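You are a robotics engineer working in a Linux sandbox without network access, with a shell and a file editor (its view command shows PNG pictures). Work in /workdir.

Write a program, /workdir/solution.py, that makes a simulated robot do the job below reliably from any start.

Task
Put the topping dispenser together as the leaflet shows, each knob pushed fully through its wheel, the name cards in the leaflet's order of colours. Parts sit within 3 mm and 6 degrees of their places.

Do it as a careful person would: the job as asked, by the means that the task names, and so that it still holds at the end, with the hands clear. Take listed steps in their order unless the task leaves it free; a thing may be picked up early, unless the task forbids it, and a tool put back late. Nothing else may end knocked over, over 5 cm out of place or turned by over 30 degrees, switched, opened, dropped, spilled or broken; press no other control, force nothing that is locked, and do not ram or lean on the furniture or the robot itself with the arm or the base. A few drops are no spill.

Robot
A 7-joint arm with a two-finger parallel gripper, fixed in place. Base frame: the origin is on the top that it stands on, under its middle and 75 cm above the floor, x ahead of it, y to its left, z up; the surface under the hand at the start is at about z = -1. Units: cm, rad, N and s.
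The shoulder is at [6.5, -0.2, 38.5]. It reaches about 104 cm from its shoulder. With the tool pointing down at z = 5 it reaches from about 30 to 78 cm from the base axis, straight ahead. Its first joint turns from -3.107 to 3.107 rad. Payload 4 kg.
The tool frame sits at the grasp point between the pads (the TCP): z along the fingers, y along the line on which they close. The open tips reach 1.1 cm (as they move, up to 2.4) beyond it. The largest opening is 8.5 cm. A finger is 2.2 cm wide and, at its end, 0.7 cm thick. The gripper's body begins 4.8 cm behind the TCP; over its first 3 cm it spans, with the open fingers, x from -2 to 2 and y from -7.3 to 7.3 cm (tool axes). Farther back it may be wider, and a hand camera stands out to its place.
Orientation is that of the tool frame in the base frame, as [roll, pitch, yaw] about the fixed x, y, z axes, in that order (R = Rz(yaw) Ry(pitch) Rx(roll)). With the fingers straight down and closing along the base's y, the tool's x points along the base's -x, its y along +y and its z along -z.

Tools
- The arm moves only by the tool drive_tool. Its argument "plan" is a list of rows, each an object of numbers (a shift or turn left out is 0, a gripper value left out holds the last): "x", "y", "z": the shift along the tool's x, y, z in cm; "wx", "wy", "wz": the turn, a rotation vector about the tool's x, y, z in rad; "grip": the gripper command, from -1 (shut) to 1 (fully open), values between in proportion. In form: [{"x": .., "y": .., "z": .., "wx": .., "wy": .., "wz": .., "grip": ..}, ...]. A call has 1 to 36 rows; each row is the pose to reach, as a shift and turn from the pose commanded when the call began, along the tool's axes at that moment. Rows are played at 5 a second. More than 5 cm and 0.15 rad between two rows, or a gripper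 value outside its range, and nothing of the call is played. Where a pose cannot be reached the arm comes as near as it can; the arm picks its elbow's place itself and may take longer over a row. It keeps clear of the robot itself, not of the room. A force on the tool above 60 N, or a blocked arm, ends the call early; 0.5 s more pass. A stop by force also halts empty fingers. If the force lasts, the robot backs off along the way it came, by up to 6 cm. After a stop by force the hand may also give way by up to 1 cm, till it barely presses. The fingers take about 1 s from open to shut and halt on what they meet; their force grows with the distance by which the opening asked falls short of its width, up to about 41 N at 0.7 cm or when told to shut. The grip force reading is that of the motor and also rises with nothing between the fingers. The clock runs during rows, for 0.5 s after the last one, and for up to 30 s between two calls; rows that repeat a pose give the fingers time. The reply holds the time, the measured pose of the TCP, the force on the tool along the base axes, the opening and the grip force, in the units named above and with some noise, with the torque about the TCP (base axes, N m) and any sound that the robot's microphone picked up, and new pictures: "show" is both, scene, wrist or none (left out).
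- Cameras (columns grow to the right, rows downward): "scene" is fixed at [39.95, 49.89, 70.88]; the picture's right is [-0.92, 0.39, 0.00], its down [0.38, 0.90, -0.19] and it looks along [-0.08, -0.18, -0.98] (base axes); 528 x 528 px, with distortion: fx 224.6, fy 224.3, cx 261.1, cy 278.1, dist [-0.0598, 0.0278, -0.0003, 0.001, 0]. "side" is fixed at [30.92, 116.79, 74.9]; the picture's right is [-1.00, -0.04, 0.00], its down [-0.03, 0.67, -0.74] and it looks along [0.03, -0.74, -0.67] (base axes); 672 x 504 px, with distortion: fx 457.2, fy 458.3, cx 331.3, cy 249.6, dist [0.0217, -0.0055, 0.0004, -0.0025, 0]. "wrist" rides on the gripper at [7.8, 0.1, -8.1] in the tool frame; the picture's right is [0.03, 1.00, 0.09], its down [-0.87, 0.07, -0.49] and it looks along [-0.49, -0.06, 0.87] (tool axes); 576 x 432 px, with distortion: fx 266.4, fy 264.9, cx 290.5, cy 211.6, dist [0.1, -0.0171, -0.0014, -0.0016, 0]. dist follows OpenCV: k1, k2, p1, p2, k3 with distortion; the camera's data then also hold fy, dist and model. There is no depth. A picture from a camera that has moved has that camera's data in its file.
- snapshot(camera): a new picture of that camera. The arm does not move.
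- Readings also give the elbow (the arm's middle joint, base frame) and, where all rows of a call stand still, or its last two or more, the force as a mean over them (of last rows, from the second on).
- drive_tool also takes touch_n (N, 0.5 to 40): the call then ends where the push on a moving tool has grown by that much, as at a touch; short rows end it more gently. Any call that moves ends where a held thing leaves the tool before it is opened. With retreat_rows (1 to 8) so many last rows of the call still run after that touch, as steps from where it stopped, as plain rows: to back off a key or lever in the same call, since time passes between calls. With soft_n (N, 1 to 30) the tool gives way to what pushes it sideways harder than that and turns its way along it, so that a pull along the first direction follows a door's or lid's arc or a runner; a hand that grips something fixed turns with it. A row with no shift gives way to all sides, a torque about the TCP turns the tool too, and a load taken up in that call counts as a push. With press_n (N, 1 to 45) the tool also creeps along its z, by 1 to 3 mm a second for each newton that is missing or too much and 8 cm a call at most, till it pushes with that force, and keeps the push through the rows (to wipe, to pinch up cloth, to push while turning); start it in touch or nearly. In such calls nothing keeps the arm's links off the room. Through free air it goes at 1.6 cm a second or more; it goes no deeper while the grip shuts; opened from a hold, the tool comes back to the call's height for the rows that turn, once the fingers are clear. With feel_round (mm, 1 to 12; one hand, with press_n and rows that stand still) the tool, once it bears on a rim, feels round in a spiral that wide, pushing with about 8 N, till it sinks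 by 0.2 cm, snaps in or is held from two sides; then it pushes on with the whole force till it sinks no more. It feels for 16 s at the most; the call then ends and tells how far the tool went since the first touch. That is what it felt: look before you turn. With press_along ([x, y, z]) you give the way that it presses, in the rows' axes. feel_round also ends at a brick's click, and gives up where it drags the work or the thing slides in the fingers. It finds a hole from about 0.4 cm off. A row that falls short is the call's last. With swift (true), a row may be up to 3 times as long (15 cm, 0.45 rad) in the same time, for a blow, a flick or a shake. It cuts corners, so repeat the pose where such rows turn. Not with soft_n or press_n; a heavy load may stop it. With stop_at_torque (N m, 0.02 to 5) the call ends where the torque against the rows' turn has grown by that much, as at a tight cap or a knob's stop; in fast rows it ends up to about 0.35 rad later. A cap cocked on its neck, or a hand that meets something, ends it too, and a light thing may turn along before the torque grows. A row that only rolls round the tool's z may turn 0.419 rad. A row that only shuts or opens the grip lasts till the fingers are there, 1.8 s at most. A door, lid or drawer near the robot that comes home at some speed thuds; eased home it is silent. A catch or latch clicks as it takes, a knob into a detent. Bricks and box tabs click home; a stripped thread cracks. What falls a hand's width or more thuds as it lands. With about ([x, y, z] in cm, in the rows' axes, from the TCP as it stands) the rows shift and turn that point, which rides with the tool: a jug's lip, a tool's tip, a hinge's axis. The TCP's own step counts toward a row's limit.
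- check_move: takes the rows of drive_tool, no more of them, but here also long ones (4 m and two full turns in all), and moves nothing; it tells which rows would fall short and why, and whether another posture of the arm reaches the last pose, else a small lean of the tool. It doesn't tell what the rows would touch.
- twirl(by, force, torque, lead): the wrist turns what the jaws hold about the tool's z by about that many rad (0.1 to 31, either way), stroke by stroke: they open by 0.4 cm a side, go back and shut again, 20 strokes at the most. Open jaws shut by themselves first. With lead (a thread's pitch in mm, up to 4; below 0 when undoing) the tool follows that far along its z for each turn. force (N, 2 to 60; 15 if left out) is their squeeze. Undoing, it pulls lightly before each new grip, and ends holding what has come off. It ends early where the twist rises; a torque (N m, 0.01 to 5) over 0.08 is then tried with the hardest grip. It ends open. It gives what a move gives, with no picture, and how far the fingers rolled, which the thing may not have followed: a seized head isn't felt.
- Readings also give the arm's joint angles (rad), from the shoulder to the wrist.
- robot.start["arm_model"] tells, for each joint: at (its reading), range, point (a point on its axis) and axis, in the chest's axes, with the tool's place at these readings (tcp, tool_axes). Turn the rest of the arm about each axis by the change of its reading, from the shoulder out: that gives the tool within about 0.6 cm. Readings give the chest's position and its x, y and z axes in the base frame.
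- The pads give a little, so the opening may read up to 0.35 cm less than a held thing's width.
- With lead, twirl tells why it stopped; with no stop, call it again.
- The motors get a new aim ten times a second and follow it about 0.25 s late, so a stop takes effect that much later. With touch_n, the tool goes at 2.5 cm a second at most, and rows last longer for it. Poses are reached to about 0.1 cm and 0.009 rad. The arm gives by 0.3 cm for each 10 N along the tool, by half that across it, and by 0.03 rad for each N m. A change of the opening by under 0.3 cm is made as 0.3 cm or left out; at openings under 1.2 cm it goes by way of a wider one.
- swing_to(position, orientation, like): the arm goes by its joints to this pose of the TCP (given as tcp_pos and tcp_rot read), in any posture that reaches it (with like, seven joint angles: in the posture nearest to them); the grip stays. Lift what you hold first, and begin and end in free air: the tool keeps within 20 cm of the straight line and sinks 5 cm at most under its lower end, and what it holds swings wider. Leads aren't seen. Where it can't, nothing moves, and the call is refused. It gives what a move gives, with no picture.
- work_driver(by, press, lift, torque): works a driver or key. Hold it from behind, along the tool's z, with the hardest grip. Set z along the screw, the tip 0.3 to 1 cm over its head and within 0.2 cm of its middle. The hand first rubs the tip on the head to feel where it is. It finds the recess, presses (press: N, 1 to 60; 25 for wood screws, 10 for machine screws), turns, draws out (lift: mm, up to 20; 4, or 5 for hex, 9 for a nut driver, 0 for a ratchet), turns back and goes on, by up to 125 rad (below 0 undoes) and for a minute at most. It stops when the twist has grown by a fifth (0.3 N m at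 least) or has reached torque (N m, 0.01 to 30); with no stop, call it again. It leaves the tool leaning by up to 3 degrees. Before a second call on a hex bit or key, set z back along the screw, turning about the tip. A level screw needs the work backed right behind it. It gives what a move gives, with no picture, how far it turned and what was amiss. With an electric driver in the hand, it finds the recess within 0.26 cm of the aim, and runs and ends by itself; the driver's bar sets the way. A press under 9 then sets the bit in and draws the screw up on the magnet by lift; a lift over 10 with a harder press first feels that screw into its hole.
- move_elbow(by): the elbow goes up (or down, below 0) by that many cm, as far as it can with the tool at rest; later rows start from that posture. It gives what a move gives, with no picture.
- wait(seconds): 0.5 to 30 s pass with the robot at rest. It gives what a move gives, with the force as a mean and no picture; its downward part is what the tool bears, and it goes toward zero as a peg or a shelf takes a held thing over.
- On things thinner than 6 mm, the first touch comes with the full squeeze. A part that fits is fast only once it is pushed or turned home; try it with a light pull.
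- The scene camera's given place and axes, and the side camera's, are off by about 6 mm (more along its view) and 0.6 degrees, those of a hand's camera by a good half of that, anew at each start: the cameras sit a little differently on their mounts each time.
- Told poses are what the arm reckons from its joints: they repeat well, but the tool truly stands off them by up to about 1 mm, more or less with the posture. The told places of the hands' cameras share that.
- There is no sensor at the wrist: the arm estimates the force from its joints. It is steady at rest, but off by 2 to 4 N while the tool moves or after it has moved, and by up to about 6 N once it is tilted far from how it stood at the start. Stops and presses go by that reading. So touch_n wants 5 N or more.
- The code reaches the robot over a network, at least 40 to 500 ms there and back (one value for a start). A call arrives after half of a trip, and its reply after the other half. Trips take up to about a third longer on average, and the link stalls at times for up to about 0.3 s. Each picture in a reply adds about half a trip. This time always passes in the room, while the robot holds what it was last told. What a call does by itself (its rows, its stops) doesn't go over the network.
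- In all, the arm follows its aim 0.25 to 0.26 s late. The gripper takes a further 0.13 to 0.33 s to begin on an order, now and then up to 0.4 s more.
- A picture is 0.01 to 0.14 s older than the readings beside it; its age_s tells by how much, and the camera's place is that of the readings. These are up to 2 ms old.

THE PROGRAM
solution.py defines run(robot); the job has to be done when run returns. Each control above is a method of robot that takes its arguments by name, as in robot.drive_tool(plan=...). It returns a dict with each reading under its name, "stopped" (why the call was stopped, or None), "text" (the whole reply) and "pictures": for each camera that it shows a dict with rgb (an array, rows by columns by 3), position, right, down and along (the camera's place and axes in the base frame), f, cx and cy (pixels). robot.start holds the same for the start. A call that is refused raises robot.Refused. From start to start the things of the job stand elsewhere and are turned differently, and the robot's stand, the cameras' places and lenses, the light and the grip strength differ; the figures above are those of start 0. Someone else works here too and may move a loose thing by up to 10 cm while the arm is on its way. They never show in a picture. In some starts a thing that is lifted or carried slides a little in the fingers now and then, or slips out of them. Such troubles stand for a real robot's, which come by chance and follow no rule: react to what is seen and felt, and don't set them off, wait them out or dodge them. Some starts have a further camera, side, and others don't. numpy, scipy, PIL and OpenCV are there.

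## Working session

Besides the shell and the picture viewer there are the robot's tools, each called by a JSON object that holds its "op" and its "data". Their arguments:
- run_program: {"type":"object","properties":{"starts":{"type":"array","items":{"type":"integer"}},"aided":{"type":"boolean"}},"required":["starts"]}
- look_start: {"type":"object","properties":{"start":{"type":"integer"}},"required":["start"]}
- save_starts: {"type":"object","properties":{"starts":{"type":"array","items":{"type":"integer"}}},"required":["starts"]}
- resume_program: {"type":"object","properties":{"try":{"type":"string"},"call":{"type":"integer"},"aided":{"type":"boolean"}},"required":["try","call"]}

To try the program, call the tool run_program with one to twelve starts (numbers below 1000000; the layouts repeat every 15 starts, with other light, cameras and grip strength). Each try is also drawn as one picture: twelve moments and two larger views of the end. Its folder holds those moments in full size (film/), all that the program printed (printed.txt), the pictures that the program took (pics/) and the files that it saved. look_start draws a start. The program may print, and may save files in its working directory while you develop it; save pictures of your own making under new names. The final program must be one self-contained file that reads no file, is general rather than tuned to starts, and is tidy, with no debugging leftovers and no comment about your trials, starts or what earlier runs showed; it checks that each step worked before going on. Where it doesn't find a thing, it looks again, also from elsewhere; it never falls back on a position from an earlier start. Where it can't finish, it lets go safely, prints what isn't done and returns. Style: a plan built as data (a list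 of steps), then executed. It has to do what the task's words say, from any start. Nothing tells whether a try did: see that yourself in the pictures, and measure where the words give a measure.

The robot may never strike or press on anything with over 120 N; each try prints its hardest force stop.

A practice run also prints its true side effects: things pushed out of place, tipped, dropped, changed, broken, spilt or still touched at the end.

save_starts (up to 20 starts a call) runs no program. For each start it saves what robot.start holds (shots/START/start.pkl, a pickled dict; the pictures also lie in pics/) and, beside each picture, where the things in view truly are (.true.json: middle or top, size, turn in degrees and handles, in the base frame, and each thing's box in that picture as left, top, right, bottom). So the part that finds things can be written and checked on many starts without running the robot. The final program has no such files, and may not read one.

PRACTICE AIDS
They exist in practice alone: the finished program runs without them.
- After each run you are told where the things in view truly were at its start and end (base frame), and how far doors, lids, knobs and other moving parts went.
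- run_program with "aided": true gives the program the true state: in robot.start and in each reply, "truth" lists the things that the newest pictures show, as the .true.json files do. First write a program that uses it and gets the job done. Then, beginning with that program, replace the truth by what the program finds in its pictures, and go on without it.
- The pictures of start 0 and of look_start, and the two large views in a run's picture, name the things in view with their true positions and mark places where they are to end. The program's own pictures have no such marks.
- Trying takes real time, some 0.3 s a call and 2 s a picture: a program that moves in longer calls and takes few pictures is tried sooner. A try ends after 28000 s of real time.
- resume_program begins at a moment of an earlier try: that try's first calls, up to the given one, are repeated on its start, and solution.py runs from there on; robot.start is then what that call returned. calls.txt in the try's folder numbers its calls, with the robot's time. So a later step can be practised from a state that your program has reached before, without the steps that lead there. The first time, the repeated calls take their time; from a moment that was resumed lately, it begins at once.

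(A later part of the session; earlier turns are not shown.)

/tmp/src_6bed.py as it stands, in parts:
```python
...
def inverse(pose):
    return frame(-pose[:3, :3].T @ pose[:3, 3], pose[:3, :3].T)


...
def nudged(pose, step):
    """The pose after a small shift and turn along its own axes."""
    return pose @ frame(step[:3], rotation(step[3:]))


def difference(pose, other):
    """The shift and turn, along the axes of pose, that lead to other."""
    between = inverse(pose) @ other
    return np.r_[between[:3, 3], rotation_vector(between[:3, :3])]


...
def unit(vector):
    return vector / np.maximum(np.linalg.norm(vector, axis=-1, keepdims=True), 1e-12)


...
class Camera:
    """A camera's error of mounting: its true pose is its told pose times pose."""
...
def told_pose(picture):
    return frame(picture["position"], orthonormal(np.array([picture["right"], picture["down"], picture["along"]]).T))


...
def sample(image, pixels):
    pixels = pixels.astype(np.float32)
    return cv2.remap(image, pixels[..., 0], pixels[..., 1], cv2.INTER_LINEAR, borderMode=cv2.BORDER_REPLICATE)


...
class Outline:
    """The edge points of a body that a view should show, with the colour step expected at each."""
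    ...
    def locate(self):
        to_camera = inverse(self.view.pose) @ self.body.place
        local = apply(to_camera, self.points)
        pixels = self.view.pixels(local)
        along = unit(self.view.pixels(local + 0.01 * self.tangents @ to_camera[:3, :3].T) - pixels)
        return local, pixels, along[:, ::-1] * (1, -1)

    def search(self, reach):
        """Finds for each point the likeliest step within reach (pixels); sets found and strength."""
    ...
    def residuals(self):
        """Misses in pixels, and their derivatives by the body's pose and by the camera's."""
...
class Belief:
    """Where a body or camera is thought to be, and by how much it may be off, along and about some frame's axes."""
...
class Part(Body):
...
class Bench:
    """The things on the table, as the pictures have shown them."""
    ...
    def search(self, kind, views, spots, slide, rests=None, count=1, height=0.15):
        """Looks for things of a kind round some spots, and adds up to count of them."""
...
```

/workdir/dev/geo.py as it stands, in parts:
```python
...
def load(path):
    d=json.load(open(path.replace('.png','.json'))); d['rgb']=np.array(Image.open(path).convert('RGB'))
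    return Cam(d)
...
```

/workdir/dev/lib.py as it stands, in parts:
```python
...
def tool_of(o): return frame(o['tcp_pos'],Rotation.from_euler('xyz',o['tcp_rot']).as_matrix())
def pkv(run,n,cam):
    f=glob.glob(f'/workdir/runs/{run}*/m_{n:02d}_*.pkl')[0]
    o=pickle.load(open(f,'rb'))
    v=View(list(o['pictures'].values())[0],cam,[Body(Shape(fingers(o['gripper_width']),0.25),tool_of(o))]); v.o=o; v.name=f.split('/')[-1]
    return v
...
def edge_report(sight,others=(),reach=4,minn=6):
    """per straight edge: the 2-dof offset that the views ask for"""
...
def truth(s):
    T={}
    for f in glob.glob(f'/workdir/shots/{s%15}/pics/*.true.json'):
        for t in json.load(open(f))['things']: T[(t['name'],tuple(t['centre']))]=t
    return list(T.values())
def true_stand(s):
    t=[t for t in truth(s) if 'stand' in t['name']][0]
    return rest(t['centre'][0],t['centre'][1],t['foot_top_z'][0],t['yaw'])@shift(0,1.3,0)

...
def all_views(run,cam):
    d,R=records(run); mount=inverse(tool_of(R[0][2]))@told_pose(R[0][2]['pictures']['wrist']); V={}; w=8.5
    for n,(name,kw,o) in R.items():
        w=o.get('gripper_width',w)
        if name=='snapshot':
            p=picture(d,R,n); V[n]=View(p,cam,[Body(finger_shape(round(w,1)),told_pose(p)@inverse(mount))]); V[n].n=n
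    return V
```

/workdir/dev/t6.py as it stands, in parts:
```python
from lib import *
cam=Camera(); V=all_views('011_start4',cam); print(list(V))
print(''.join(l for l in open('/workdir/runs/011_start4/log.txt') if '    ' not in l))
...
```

View /workdir/v/a.png

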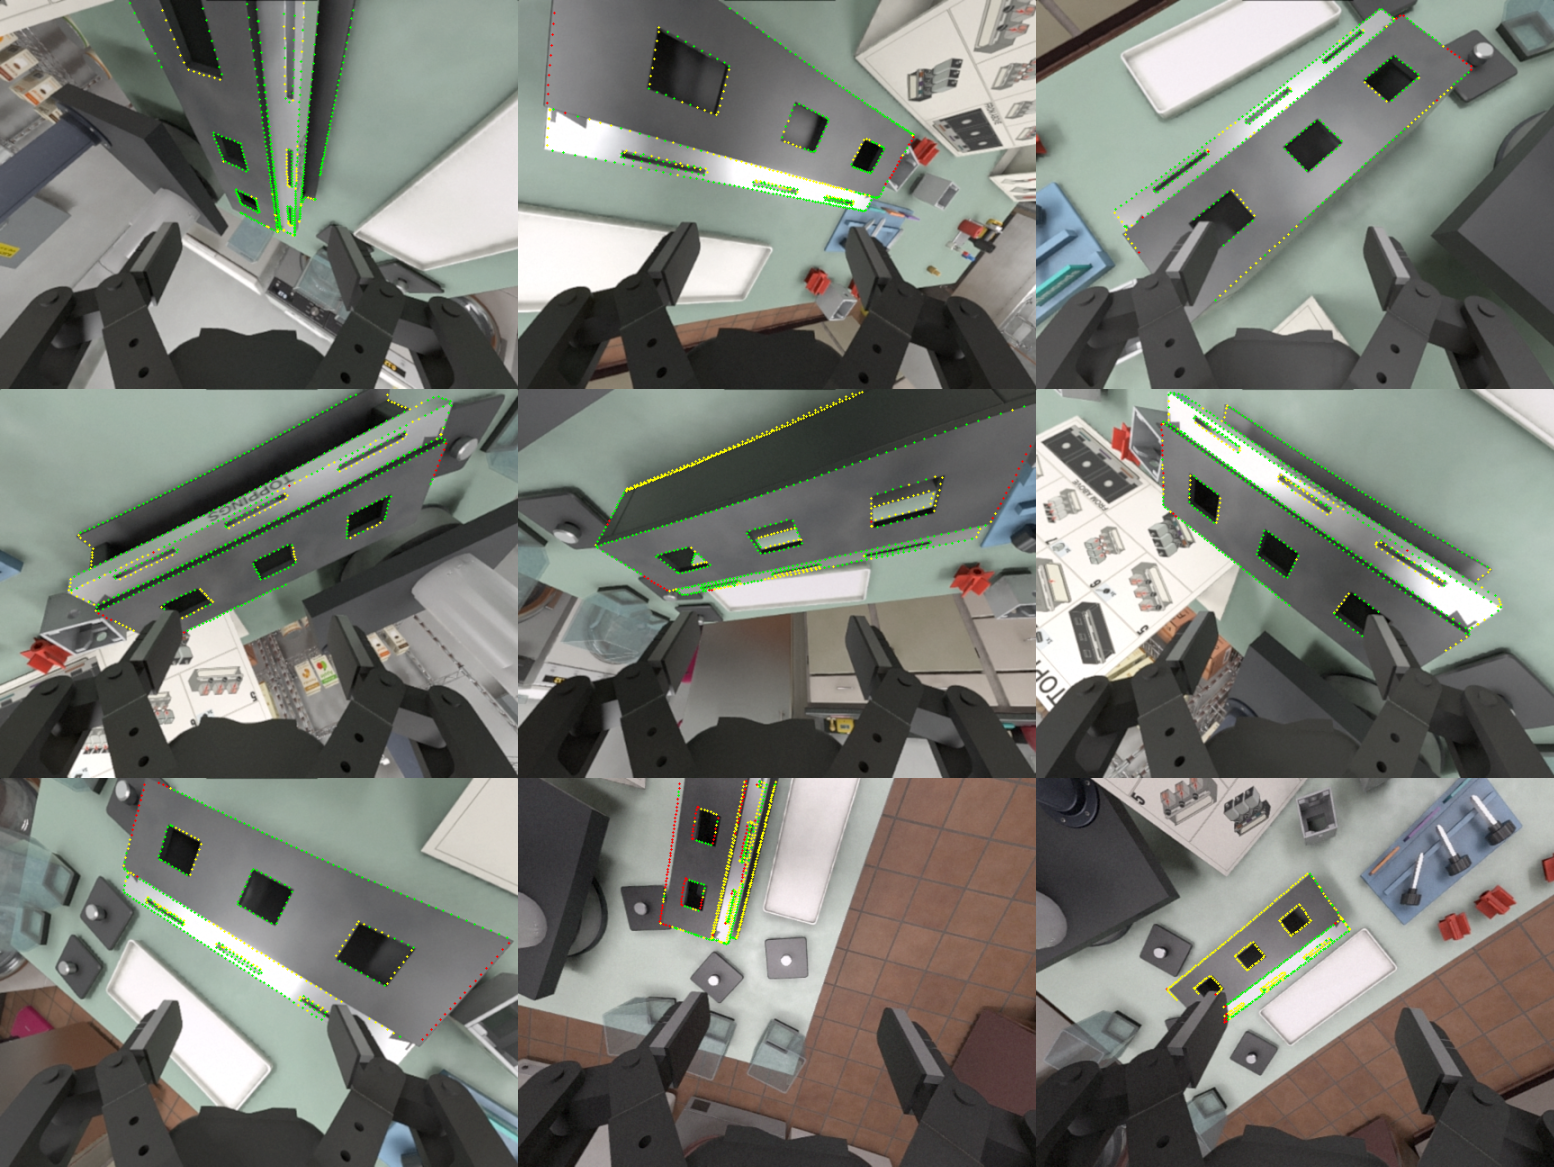

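```bash
cd /workdir/dev; cat > t7.py <<'E'
from lib import *
import collections
D=collections.defaultdict(list)
for s in range(15):
    for t in truth(s): D[t['name'].split()[-1]].append(tuple(t['size']))
for k,v in D.items(): print(k,collections.Counter(v))
for s in list(range(23))+list(range(24,35)):
    o=pickle.load(open(f'/workdir/shots/{s}/start.pkl','rb')); p=o['pictures']['wrist']; m=inverse(tool_of(o))@told_pose(p)
    if s<12: print(s,m[:3,3].round(1),m[:3,2].round(2),p['f'],p['dist'])
cam=Camera(); V=all_views('011_start4',cam)
st=Part(STAND,true_stand(4)); B=Bench()
vs=list(V.values())[-10:-3]
bel=[Belief(st,1,(0.02,0.02,2)),Belief(cam,0.4,0.4)]
for r in ((10,6,4,2.5),(10,8,6,4),(6,4,3,3),(3,2.5,2,2),(3,2.5,2,2)): print(fit([(v,st) for v in vs],bel,B.parts,r),difference(true_stand(4),st.pose),difference(np.eye(4),cam.pose))
edge_report([(v,st) for v in vs],B.parts,reach=6,minn=25)
E
python t7.py
```

```text
stand Counter({(34.0, 11.8, 8.6): 15})
catcher Counter({(29.7, 11.2, 1.6): 15})
card Counter({(5.6, 0.4, 3.4): 45})
chute Counter({(5.6, 5.6, 6.6): 45})
wheel Counter({(4.6, 4.8, 4.1): 30})
knob Counter({(3.3, 8.7, 3.3): 30})
hopper Counter({(8.6, 8.6, 11.5): 30})
lid Counter({(8.8, 8.8, 3.3): 30})
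0 [ 7.7  0.1 -8.1] [-0.49 -0.06  0.87] 266.4 [ 0.1   -0.017 -0.001 -0.002  0.   ]
1 [ 7.7 -0.6 -8.3] [-0.39 -0.04  0.92] 221.1 [ 0.1   -0.02   0.002 -0.     0.   ]
2 [ 7.9 -0.1 -8.2] [-0.47 -0.04  0.88] 219.7 [ 0.057 -0.006  0.001  0.     0.   ]
3 [ 8.3  0.5 -8.5] [-0.41 -0.    0.91] 265.1 [ 0.061 -0.018  0.001  0.     0.   ]
4 [ 7.8  0.3 -8.5] [-0.5  -0.    0.86] 251.7 [ 0.086 -0.032 -0.    -0.     0.   ]
5 [ 8.4  0.6 -8.5] [-0.49  0.01  0.87] 255.8 [ 0.055 -0.026  0.001 -0.001  0.   ]
6 [ 8.1 -0.  -8.1] [-0.39 -0.    0.92] 268.2 [ 0.1   -0.032  0.003 -0.001  0.   ]
7 [ 7.8  0.3 -8.3] [-0.5  -0.03  0.87] 272.3 [ 0.058 -0.022 -0.001 -0.001  0.   ]
8 [ 7.5 -0.5 -8.2] [-0.38  0.07  0.92] 258.0 [ 0.062  0.008 -0.001 -0.002  0.   ]
9 [ 7.9 -0.5 -8.4] [-0.39 -0.05  0.92] 271.9 [ 0.064 -0.003 -0.001 -0.001  0.   ]
10 [ 7.9 -0.1 -8.4] [-0.38 -0.02  0.92] 247.7 [ 0.1   -0.024 -0.001  0.001  0.   ]
11 [ 8.2 -0.2 -8.5] [-0.41  0.04  0.91] 219.7 [ 0.1   -0.03   0.001  0.     0.   ]
0.8500757177628155 [ 0.001  0.056  0.054 -0.     0.    -0.005] [ 0.019 -0.052 -1.124 -0.002 -0.006  0.007]
0.8547619937347831 [ 0.005  0.054  0.053 -0.     0.    -0.005] [ 0.023 -0.048 -1.103 -0.002 -0.006  0.007]
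0.8547935247378848 [ 0.003  0.054  0.057 -0.     0.    -0.005] [ 0.013 -0.045 -1.13  -0.002 -0.006  0.007]
0.8508782008590136 [-0.004  0.055  0.061 -0.     0.    -0.004] [ 0.009 -0.042 -1.168 -0.002 -0.005  0.006]
0.8504711133551955 [-0.004  0.055  0.061 -0.     0.    -0.004] [ 0.008 -0.042 -1.17  -0.002 -0.005  0.006]
[0. 1. 0.] [-17.     0.     7.85] n 32 -> [-17.08  -0.09   7.82] sd [0.02 0.46 0.04]
[0. 1. 0.] [-17.    0.    8.6] n 69 -> [-17.14  -0.25   8.55] sd [0.01 0.41 0.02]
[0. 1. 0.] [-12.7   0.    8.6] n 42 -> [-12.78  -0.09   8.55] sd [0.02 0.44 0.02]
[0. 1. 0.] [-8.3  0.   8.6] n 49 -> [-8.39 -0.08  8.59] sd [0.02 0.46 0.03]
[0. 1. 0.] [-2.2  0.   8.6] n 49 -> [-2.2  -0.03  8.56] sd [0.02 0.49 0.03]
[0. 1. 0.] [2.2 0.  8.6] n 49 -> [2.2  0.05 8.58] sd [0.02 0.5  0.03]
[0. 1. 0.] [8.3 0.  8.6] n 49 -> [8.44 0.1  8.6 ] sd [0.01 0.47 0.02]
[0. 1. 0.] [12.7  0.   8.6] n 30 -> [12.84  0.1   8.55] sd [0.03 0.47 0.05]
[0. 1. 0.] [17.   0.   8.6] n 55 -> [17.19  0.13  8.54] sd [0.03 0.43 0.05]
[1. 0. 0.] [ 0.  -7.2  0. ] n 170 -> [ 0.02 -7.25  0.12] sd [0.31 0.02 0.06]
[1. 0. 0.] [ 0.  -7.2  0.4] n 26 -> [ 0.05 -7.29  0.47] sd [0.49 0.11 0.12]
[1. 0. 0.] [ 0.  -7.2  6.2] n 189 -> [ 0.12 -7.18  6.18] sd [0.29 0.02 0.04]
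[1. 0. 0.] [ 0.   -7.2   7.85] n 452 -> [ 0.12 -7.2   7.8 ] sd [0.28 0.   0.01]
[1. 0. 0.] [ 0.   -6.73  6.5 ] n 58 -> [-0.01 -6.73  6.42] sd [0.5  0.13 0.46]
[1. 0. 0.] [ 0.   -6.73  7.85] n 244 -> [-0.07 -6.72  7.8 ] sd [0.35 0.01 0.01]
[1. 0. 0.] [ 0.   -6.17  6.5 ] n 33 -> [ 0.01 -6.22  6.52] sd [0.44 0.17 0.46]
[1. 0. 0.] [ 0.   -6.17  7.85] n 244 -> [ 0.09 -6.24  7.8 ] sd [0.35 0.01 0.01]
[1. 0. 0.] [ 0.  -4.6  7.8] n 194 -> [ 0.11 -4.57  7.81] sd [0.37 0.03 0.04]
[1. 0. 0.] [ 0.   -4.6   7.85] n 195 -> [ 0.1  -4.57  7.81] sd [0.37 0.03 0.04]
[1. 0. 0.] [ 0.  -4.6  8.6] n 462 -> [ 0.1  -4.55  8.58] sd [0.31 0.   0.01]
[1. 0. 0.] [ 0.  -1.7  8.6] n 169 -> [-0.1  -1.71  8.6 ] sd [0.41 0.01 0.01]
[1. 0. 0.] [0.  1.7 8.6] n 167 -> [0.18 1.66 8.57] sd [0.39 0.01 0.01]
[1. 0. 0.] [0.  4.6 0. ] n 51 -> [ 0.15  4.5  -0.01] sd [0.41 0.19 0.45]
[1. 0. 0.] [0.  4.6 0.4] n 105 -> [-0.21  4.52  0.51] sd [0.35 0.19 0.44]
[1. 0. 0.] [0.  4.6 8.6] n 323 -> [0.09 4.59 8.59] sd [0.25 0.   0.01]
```

```bash
cd /workdir/dev; cat > t8.py <<'E'
from lib import *
from scipy.optimize import least_squares
for s in (4,0,1,5,8):
    cam=Camera(); V=all_views(f'011_start{s}',cam)
    st=Part(STAND,true_stand(s)); B=Bench()
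    ncal=[int(l[1:].split()[0]) for l in open(f'/workdir/runs/011_start{s}/log.txt') if ' cal ' in l][0]
    vs=[v for n,v in V.items() if n<=ncal][-7:]
    bel=[Belief(st,1,(0.02,0.02,2)),Belief(cam,0.6,0.4)]
    for r in ((10,6,4,2.5),(10,8,6,4),(6,4,3,3)): a=fit([(v,st) for v in vs],bel,B.parts,r)
    print(s,round(a,2),difference(true_stand(s),st.pose),difference(np.eye(4),cam.pose))
    O=[Outline(v,st,B.parts,1500) for v in vs]
    for o in O: o.search(5); o.p0=o.points.copy()
    c0,s0,f0,ce0,d0=cam.pose,st.pose,vs[0].focal.copy(),vs[0].centre.copy(),vs[0].dist.copy(); T0=[v.told for v in vs]
    def res(x,mode):
        cam.pose=nudged(c0,x[:6]); st.pose=nudged(s0,np.r_[x[6:9],0,0,x[9]]); e=x[10:]; out=[]
        for k,(v,o) in enumerate(zip(vs,O)):
            v.focal,v.centre,v.dist,v.told,o.points=f0,ce0,d0,T0[k],o.p0
            if mode=='f': v.focal=f0*(1+e[0])
            if mode=='intr': v.focal=f0*(1+e[:2]); v.centre=ce0+e[2:4]*100; v.dist=d0+np.r_[e[4],e[5],0,0,0]
            if mode=='scale': o.points=o.p0*(1+e[:3])
            if mode=='pose': v.told=nudged(T0[k],e[6*k:6*k+6])
            out.append(o.residuals()[0][o.strength>0.5])
        return np.concatenate(out+[e*(1 if mode=='pose' else 0)])
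    for mode,n in (('none',0),('f',1),('intr',6),('scale',3),('pose',42)):
        r=least_squares(res,np.zeros(10+n),args=(mode,),loss='cauchy',f_scale=0.7,x_scale='jac',max_nfev=15)
        print('  ',mode,round(r.cost),'med',np.median(abs(r.fun)).round(2),'z',(s0[2,3]+r.x[8]-true_stand(s)[2,3]).round(2),'camz',(c0[2,3]+r.x[2]).round(2),r.x[10:16].round(4) if mode!='pose' else '')
E
python t8.py
```

```text
4 0.86 [ 0.003  0.054  0.057 -0.     0.    -0.005] [ 0.013 -0.045 -1.132 -0.002 -0.006  0.007]
   none 521 med 0.39 z 0.06 camz -1.16 []
   f 516 med 0.39 z 0.06 camz -0.98 [-0.009]
   intr 480 med 0.34 z 0.07 camz -0.91 [-0.008 -0.011 -0.006 -0.019 -0.004  0.007]
   scale 421 med 0.38 z 1.39 camz 4.0 [-0.206 -0.214 -0.225]
   pose 416 med 0.29 z -0.02 camz -1.1 
0 0.76 [-0.019 -0.025 -0.11  -0.    -0.    -0.002] [-0.182  0.021 -0.531  0.002  0.001  0.002]
   none 580 med 0.46 z -0.1 camz -0.57 []
   f 580 med 0.47 z -0.11 camz -0.63 [0.003]
   intr 546 med 0.45 z -0.1 camz -0.4 [-0.009 -0.004  0.017 -0.039  0.033 -0.034]
   scale 499 med 0.41 z 0.36 camz 0.8 [-0.047 -0.06  -0.066]
   pose 339 med 0.28 z 0.07 camz -0.56 
1 0.91 [ 0.049  0.075  0.038 -0.    -0.    -0.01 ] [-0.387  0.144 -0.331 -0.007 -0.004  0.006]
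   none 589 med 0.43 z 0.04 camz -0.35 []
   f 586 med 0.42 z 0.05 camz -0.19 [-0.007]
   intr 562 med 0.4 z 0.05 camz -0.17 [-0.011 -0.007  0.007 -0.019  0.008  0.001]
   scale 498 med 0.32 z 0.09 camz -0.64 [ 0.018  0.011 -0.006]
   pose 439 med 0.28 z 0.09 camz -0.36 
5 0.85 [-0.006  0.064  0.053 -0.     0.    -0.012] [ 0.007  0.129 -0.146  0.003  0.     0.008]
   none 557 med 0.44 z 0.06 camz -0.15 []
   f 557 med 0.44 z 0.06 camz -0.16 [0.]
   intr 547 med 0.43 z 0.06 camz -0.13 [-0.001 -0.001  0.015 -0.017  0.009 -0.006]
   scale 494 med 0.4 z -3.69 camz -11.8 [0.508 0.491 0.511]
   pose 441 med 0.31 z 0.05 camz -0.1 
8 0.8 [ 0.036  0.031 -0.119 -0.     0.    -0.01 ] [-0.202 -0.158 -0.052 -0.01   0.006 -0.006]
   none 504 med 0.46 z -0.12 camz -0.05 []
   f 504 med 0.46 z -0.12 camz -0.09 [0.002]
   intr 483 med 0.44 z -0.12 camz -0.22 [ 0.005  0.007  0.005 -0.021  0.006  0.01 ]
   scale 404 med 0.35 z 1.69 camz 5.83 [-0.242 -0.25  -0.261]
   pose 393 med 0.34 z -0.1 camz -0.02 
```

```bash
cd /workdir/dev; cat > t8.py <<'E'
from lib import *
from scipy.optimize import least_squares
def refine(o,g):
    _,px,n=o.locate(); off=np.arange(-3,3.01,0.25)
    sp=o.found[:,None]+off[:,None]*n[:,None]
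    im=(o.view.rgb/np.float32(255))**g
    pr=sum(sample(im,sp+sl*n[:,None,::-1]*(1,-1)) for sl in (-1,0,1))
    d=np.diff(pr,axis=1); tot=unit(d[:,6:-6].sum(1)); d=np.maximum(np.einsum('nkc,nc->nk',d,tot),0); m=off[:-1]+.125; c=np.zeros(len(d))
    for _ in range(6):
        w=d*np.exp(-.5*((m-c[:,None])/1.2)**2); c=(w*m).sum(1)/(w.sum(1)+1e-9)
    o.found=o.found+c[:,None]*n
    l=np.log(pr.sum(2)+1e-4)/g; o.sgn=np.tanh(l[:,-3]-l[:,2])
for s in (4,0,1,5,8):
    cam=Camera(); V=all_views(f'011_start{s}',cam)
    st=Part(STAND,true_stand(s)); B=Bench()
    ncal=[int(l[1:].split()[0]) for l in open(f'/workdir/runs/011_start{s}/log.txt') if ' cal ' in l][0]
    vs=[v for n,v in V.items() if n<=ncal][-7:]
    bel=[Belief(st,1,(0.02,0.02,2)),Belief(cam,0.6,0.4)]
    for r in ((10,6,4,2.5),(10,8,6,4),(6,4,3,3)): a=fit([(v,st) for v in vs],bel,B.parts,r)
    O=[Outline(v,st,B.parts,1500) for v in vs]
    c0,s0=cam.pose,st.pose
    def res(x,mode):
        cam.pose=nudged(c0,x[:6]); st.pose=nudged(s0,np.r_[x[6:9],0,0,x[9]]); e=x[10:]
        return np.concatenate([(o.residuals()[0]+(e[0]*o.sgn if mode else 0))[o.strength>0.5] for o in O])
    for g in (1,1.5,2.2):
      cam.pose,st.pose=c0,s0
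      for o in O: o.search(5); refine(o,g)
      for mode in (0,1):
        r=least_squares(res,np.zeros(10+mode),args=(mode,),loss='cauchy',f_scale=0.7,x_scale='jac',max_nfev=15)
        print(s,g,round(r.cost),'med',np.median(abs(r.fun)).round(2),'z',(s0[2,3]+r.x[8]-true_stand(s)[2,3]).round(2),'camz',(c0[2,3]+r.x[2]).round(2),r.x[10:].round(2),end='   |   ')
      print()
E
python t8.py
```

```text
4 1 522 med 0.39 z 0.06 camz -1.16 []   |   4 1 504 med 0.38 z 0.06 camz -1.15 [0.23]   |   
4 1.5 507 med 0.37 z 0.06 camz -1.15 []   |   4 1.5 505 med 0.38 z 0.06 camz -1.15 [0.06]   |   
4 2.2 515 med 0.41 z 0.06 camz -1.14 []   |   4 2.2 509 med 0.39 z 0.06 camz -1.15 [-0.13]   |   
0 1 591 med 0.48 z -0.11 camz -0.57 []   |   0 1 577 med 0.46 z -0.1 camz -0.55 [0.26]   |   
0 1.5 582 med 0.46 z -0.1 camz -0.56 []   |   0 1.5 579 med 0.46 z -0.1 camz -0.55 [0.12]   |   
0 2.2 584 med 0.47 z -0.1 camz -0.55 []   |   0 2.2 584 med 0.47 z -0.1 camz -0.55 [-0.04]   |   
1 1 580 med 0.42 z 0.04 camz -0.34 []   |   1 1 567 med 0.42 z 0.04 camz -0.33 [0.18]   |   
1 1.5 576 med 0.41 z 0.04 camz -0.34 []   |   1 1.5 573 med 0.42 z 0.04 camz -0.34 [0.09]   |   
1 2.2 582 med 0.42 z 0.04 camz -0.34 []   |   1 2.2 582 med 0.41 z 0.04 camz -0.34 [-0.02]   |   
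5 1 563 med 0.44 z 0.05 camz -0.14 []   |   5 1 532 med 0.41 z 0.05 camz -0.11 [0.3]   |   
5 1.5 536 med 0.41 z 0.05 camz -0.12 []   |   5 1.5 532 med 0.4 z 0.04 camz -0.11 [0.1]   |   
5 2.2 541 med 0.39 z 0.04 camz -0.1 []   |   5 2.2 535 med 0.4 z 0.04 camz -0.11 [-0.13]   |   
8 1 505 med 0.45 z -0.12 camz -0.05 []   |   8 1 470 med 0.4 z -0.12 camz -0.03 [0.37]   |   
8 1.5 479 med 0.41 z -0.12 camz -0.04 []   |   8 1.5 471 med 0.39 z -0.12 camz -0.03 [0.17]   |   
8 2.2 475 med 0.4 z -0.12 camz -0.02 []   |   8 2.2 473 med 0.39 z -0.12 camz -0.03 [-0.07]   |   
```

```bash
cd /workdir/dev; cat > t9.py <<'E'
exec(open('t8.py').read().split('for s in (4')[0])
import io,contextlib
def sets():
    for s in (4,0,1,5,8):
        cam=Camera(); V=all_views(f'011_start{s}',cam)
        ncal=[int(l[1:].split()[0]) for l in open(f'/workdir/runs/011_start{s}/log.txt') if ' cal ' in l][0]
        yield s,cam,[v for n,v in V.items() if n<=ncal][-7:]
    cam=Camera(); yield 14,cam,[pkv('007',n,cam) for n in range(13,21)]
old=Outline.search
for s,cam,vs in sets():
    st=Part(STAND,true_stand(s)); B=Bench()
    bel=[Belief(st,1,(0.02,0.02,2)),Belief(cam,0.6,0.4)]
    Outline.search=lambda o,r:(old(o,r),refine(o,2))
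    for r in ((10,6,4,2.5),(10,8,6,4),(6,5,5,5)): a=fit([(v,st) for v in vs],bel,B.parts,r)
    f=io.StringIO()
    with contextlib.redirect_stdout(f): edge_report([(v,st) for v in vs],B.parts,reach=6,minn=15)
    L=[l for l in f.getvalue().splitlines() if '8.6]' in l.split('n ')[0] or '7.85]' in l.split('n ')[0]]
    print(s,'x',[float(l.split('-> [')[1].split()[0]) for l in L if l.startswith('[0. 1')])
    print('   y',[float(l.split('-> [')[1].split()[1]) for l in L if l.startswith('[1')],'z',[float(l.split('-> [')[1].split(']')[0].split()[2]) for l in L if l.startswith('[1')])
E
python t9.py
```

```text
4 x [-17.05, -17.11, -12.78, -8.35, -2.22, 2.22, 8.37, 12.79, 17.09, 17.12]
   y [-7.18, -6.73, -6.21, -4.59, -4.54, -1.74, 1.68, 4.58] z [7.8, 7.81, 7.79, 7.81, 8.6, 8.6, 8.57, 8.61]
0 x [-17.19, -17.21, -12.8, -8.36, -2.2, 2.17, 8.34, 12.77, 17.15]
   y [-7.16, -6.73, -6.17, -4.73, -4.53, -1.72, 1.69, 4.58] z [7.84, 7.8, 7.83, 8.12, 8.62, 8.6, 8.58, 8.59]
1 x [-17.08, -17.12, -12.77, -8.35, -2.21, 2.19, 8.35, 12.76, 17.06, 17.09]
   y [-7.17, -6.7, -6.18, -4.58, -4.52, -1.72, 1.69, 4.59] z [7.76, 7.77, 7.76, 7.79, 8.58, 8.56, 8.56, 8.59]
5 x [-17.06, -17.07, -12.78, -8.35, -2.2, 2.19, 8.34, 12.76, 16.86, 17.07]
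   y [-7.19, -6.73, -6.21, -4.57, -4.54, -1.74, 1.67, 4.55] z [7.82, 7.8, 7.8, 7.78, 8.61, 8.61, 8.59, 8.64]
8 x [-16.94, -17.13, -12.83, -8.38, -2.23, 2.18, 8.35, 12.76, 17.07, 17.12]
   y [-7.17, -6.75, -6.19, -4.55, -4.53, -1.73, 1.68, 4.57] z [7.84, 7.8, 7.8, 7.8, 8.6, 8.6, 8.57, 8.61]
14 x [-17.03, -12.67, -8.27, -2.18, 2.22, 8.33, 12.73, 17.0, 17.0]
   y [-7.18, -6.73, -6.19, -4.6, -4.57, -1.77, 1.65, 4.55] z [7.82, 7.85, 7.79, 7.82, 8.62, 8.63, 8.61, 8.63]
```

```bash
cd /workdir/dev; cat > t9.py <<'E'
exec(open('t8.py').read().split('for s in (4')[0])
# bundle adjustment with each distinct coordinate of the stand as a parameter
old=Outline.search
Outline.search=lambda o,r:(old(o,r),refine(o,2))
co=[sorted(set(np.round(abs(STAND.shape.corners[:,0]),3))),sorted(set(np.round(STAND.shape.corners[:,1],3))),sorted(set(np.round(STAND.shape.corners[:,2],3)))]
names=[(a,c) for a in range(3) for c in co[a]]
print(' '*4,' '.join(f'{"xyz"[a]}{c:5.2f}' for a,c in names))
for s in (4,0,1,5,8):
    cam=Camera(); V=all_views(f'011_start{s}',cam); vs=list(V.values())
    st=Part(STAND,true_stand(s)); B=Bench()
    bel=[Belief(st,1,(0.02,0.02,2)),Belief(cam,0.6,0.4)]
    for r in ((10,6,4,2.5),(10,8,6,4),(6,5,5,5)): a=fit([(v,st) for v in vs],bel,B.parts,r)
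    O=[o for o in (Outline(v,st,B.parts,1000) for v in vs) if len(o.points)>20]
    for o in O:
        o.search(4); o.p0=o.points.copy(); o.M=np.zeros((len(o.points),3,len(names)))
        for k,(a,c) in enumerate(names):
            val=abs(o.p0[:,0]) if a==0 else o.p0[:,a]
            m=(abs(val-c)<1e-3)&(abs(o.tangents[:,a])<0.1); o.M[m,a,k]=np.sign(o.p0[m,0]) if a==0 else 1
    c0,s0=cam.pose,st.pose
    def res(x):
        cam.pose=nudged(c0,x[:6]); st.pose=nudged(s0,np.r_[x[6:9],0,0,x[9]]); e=x[10:]
        for o in O: o.points=o.p0+o.M@e
        g=dict(zip(names,e))
        return np.concatenate([o.residuals()[0][o.strength>0.5] for o in O]+[e*5,[100*g[(2,8.6)],100*(g[(1,1.7)]+g[(1,-1.7)])]])
    r=least_squares(res,np.zeros(10+len(names)),loss='soft_l1',f_scale=0.4,x_scale='jac',max_nfev=20)
    print(f'{s:3} ',' '.join(f'{c+e:6.2f}' for (a,c),e in zip(names,r.x[10:])),'med',np.median(abs(r.fun)).round(2),'z',(s0[2,3]+r.x[8]-true_stand(s)[2,3]).round(2),difference(np.eye(4),cam.pose))
E
python t9.py
```

```text
     x 2.20 x 2.95 x 7.55 x 8.30 x12.70 x13.45 x15.20 x17.00 y-7.20 y-6.73 y-6.17 y-5.55 y-4.60 y-1.70 y 1.70 y 3.20 y 4.60 z 0.00 z 0.40 z 6.20 z 6.50 z 7.80 z 7.85 z 8.60
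  4    2.19   2.87   7.63   8.32  12.70  13.39  15.12  16.98  -7.12  -6.64  -6.14  -5.49  -4.49  -1.70   1.70   3.20   4.56   0.10   0.69   6.31   6.39   7.77   7.78   8.60 med 0.19 z 0.04 [-0.014 -0.107 -0.964 -0.003 -0.004  0.004]
  0    2.19   2.87   7.61   8.31  12.70  13.39  15.20  17.00  -7.15  -6.66  -6.14  -5.50  -4.48  -1.70   1.70   3.20   4.57   0.13   0.60   6.37   6.31   7.75   7.77   8.60 med 0.35 z -0.11 [-0.137 -0.075 -0.297 -0.     0.    -0.006]
  1    2.19   2.87   7.62   8.30  12.68  13.37  15.14  16.98  -7.13  -6.64  -6.13  -5.44  -4.49  -1.70   1.70   3.20   4.57   0.18   0.57   6.32   6.22   7.75   7.77   8.60 med 0.2 z 0.01 [-0.403  0.094 -0.153 -0.008 -0.003  0.003]
  5    2.18   2.87   7.59   8.28  12.66  13.34  15.20  16.93  -7.09  -6.62  -6.12  -5.45  -4.48  -1.69   1.69   3.20   4.57   0.04   0.51   6.28   6.28   7.74   7.77   8.60 med 0.31 z 0.03 [0.002 0.039 0.128 0.003 0.001 0.005]
  8    2.19   2.86   7.63   8.32  12.72  13.40  15.20  17.01  -7.12  -6.68  -6.13  -5.41  -4.49  -1.69   1.69   3.20   4.58   0.08   0.61   6.29   6.21   7.79   7.80   8.60 med 0.25 z -0.12 [-0.202 -0.132  0.126 -0.008  0.006 -0.008]
```

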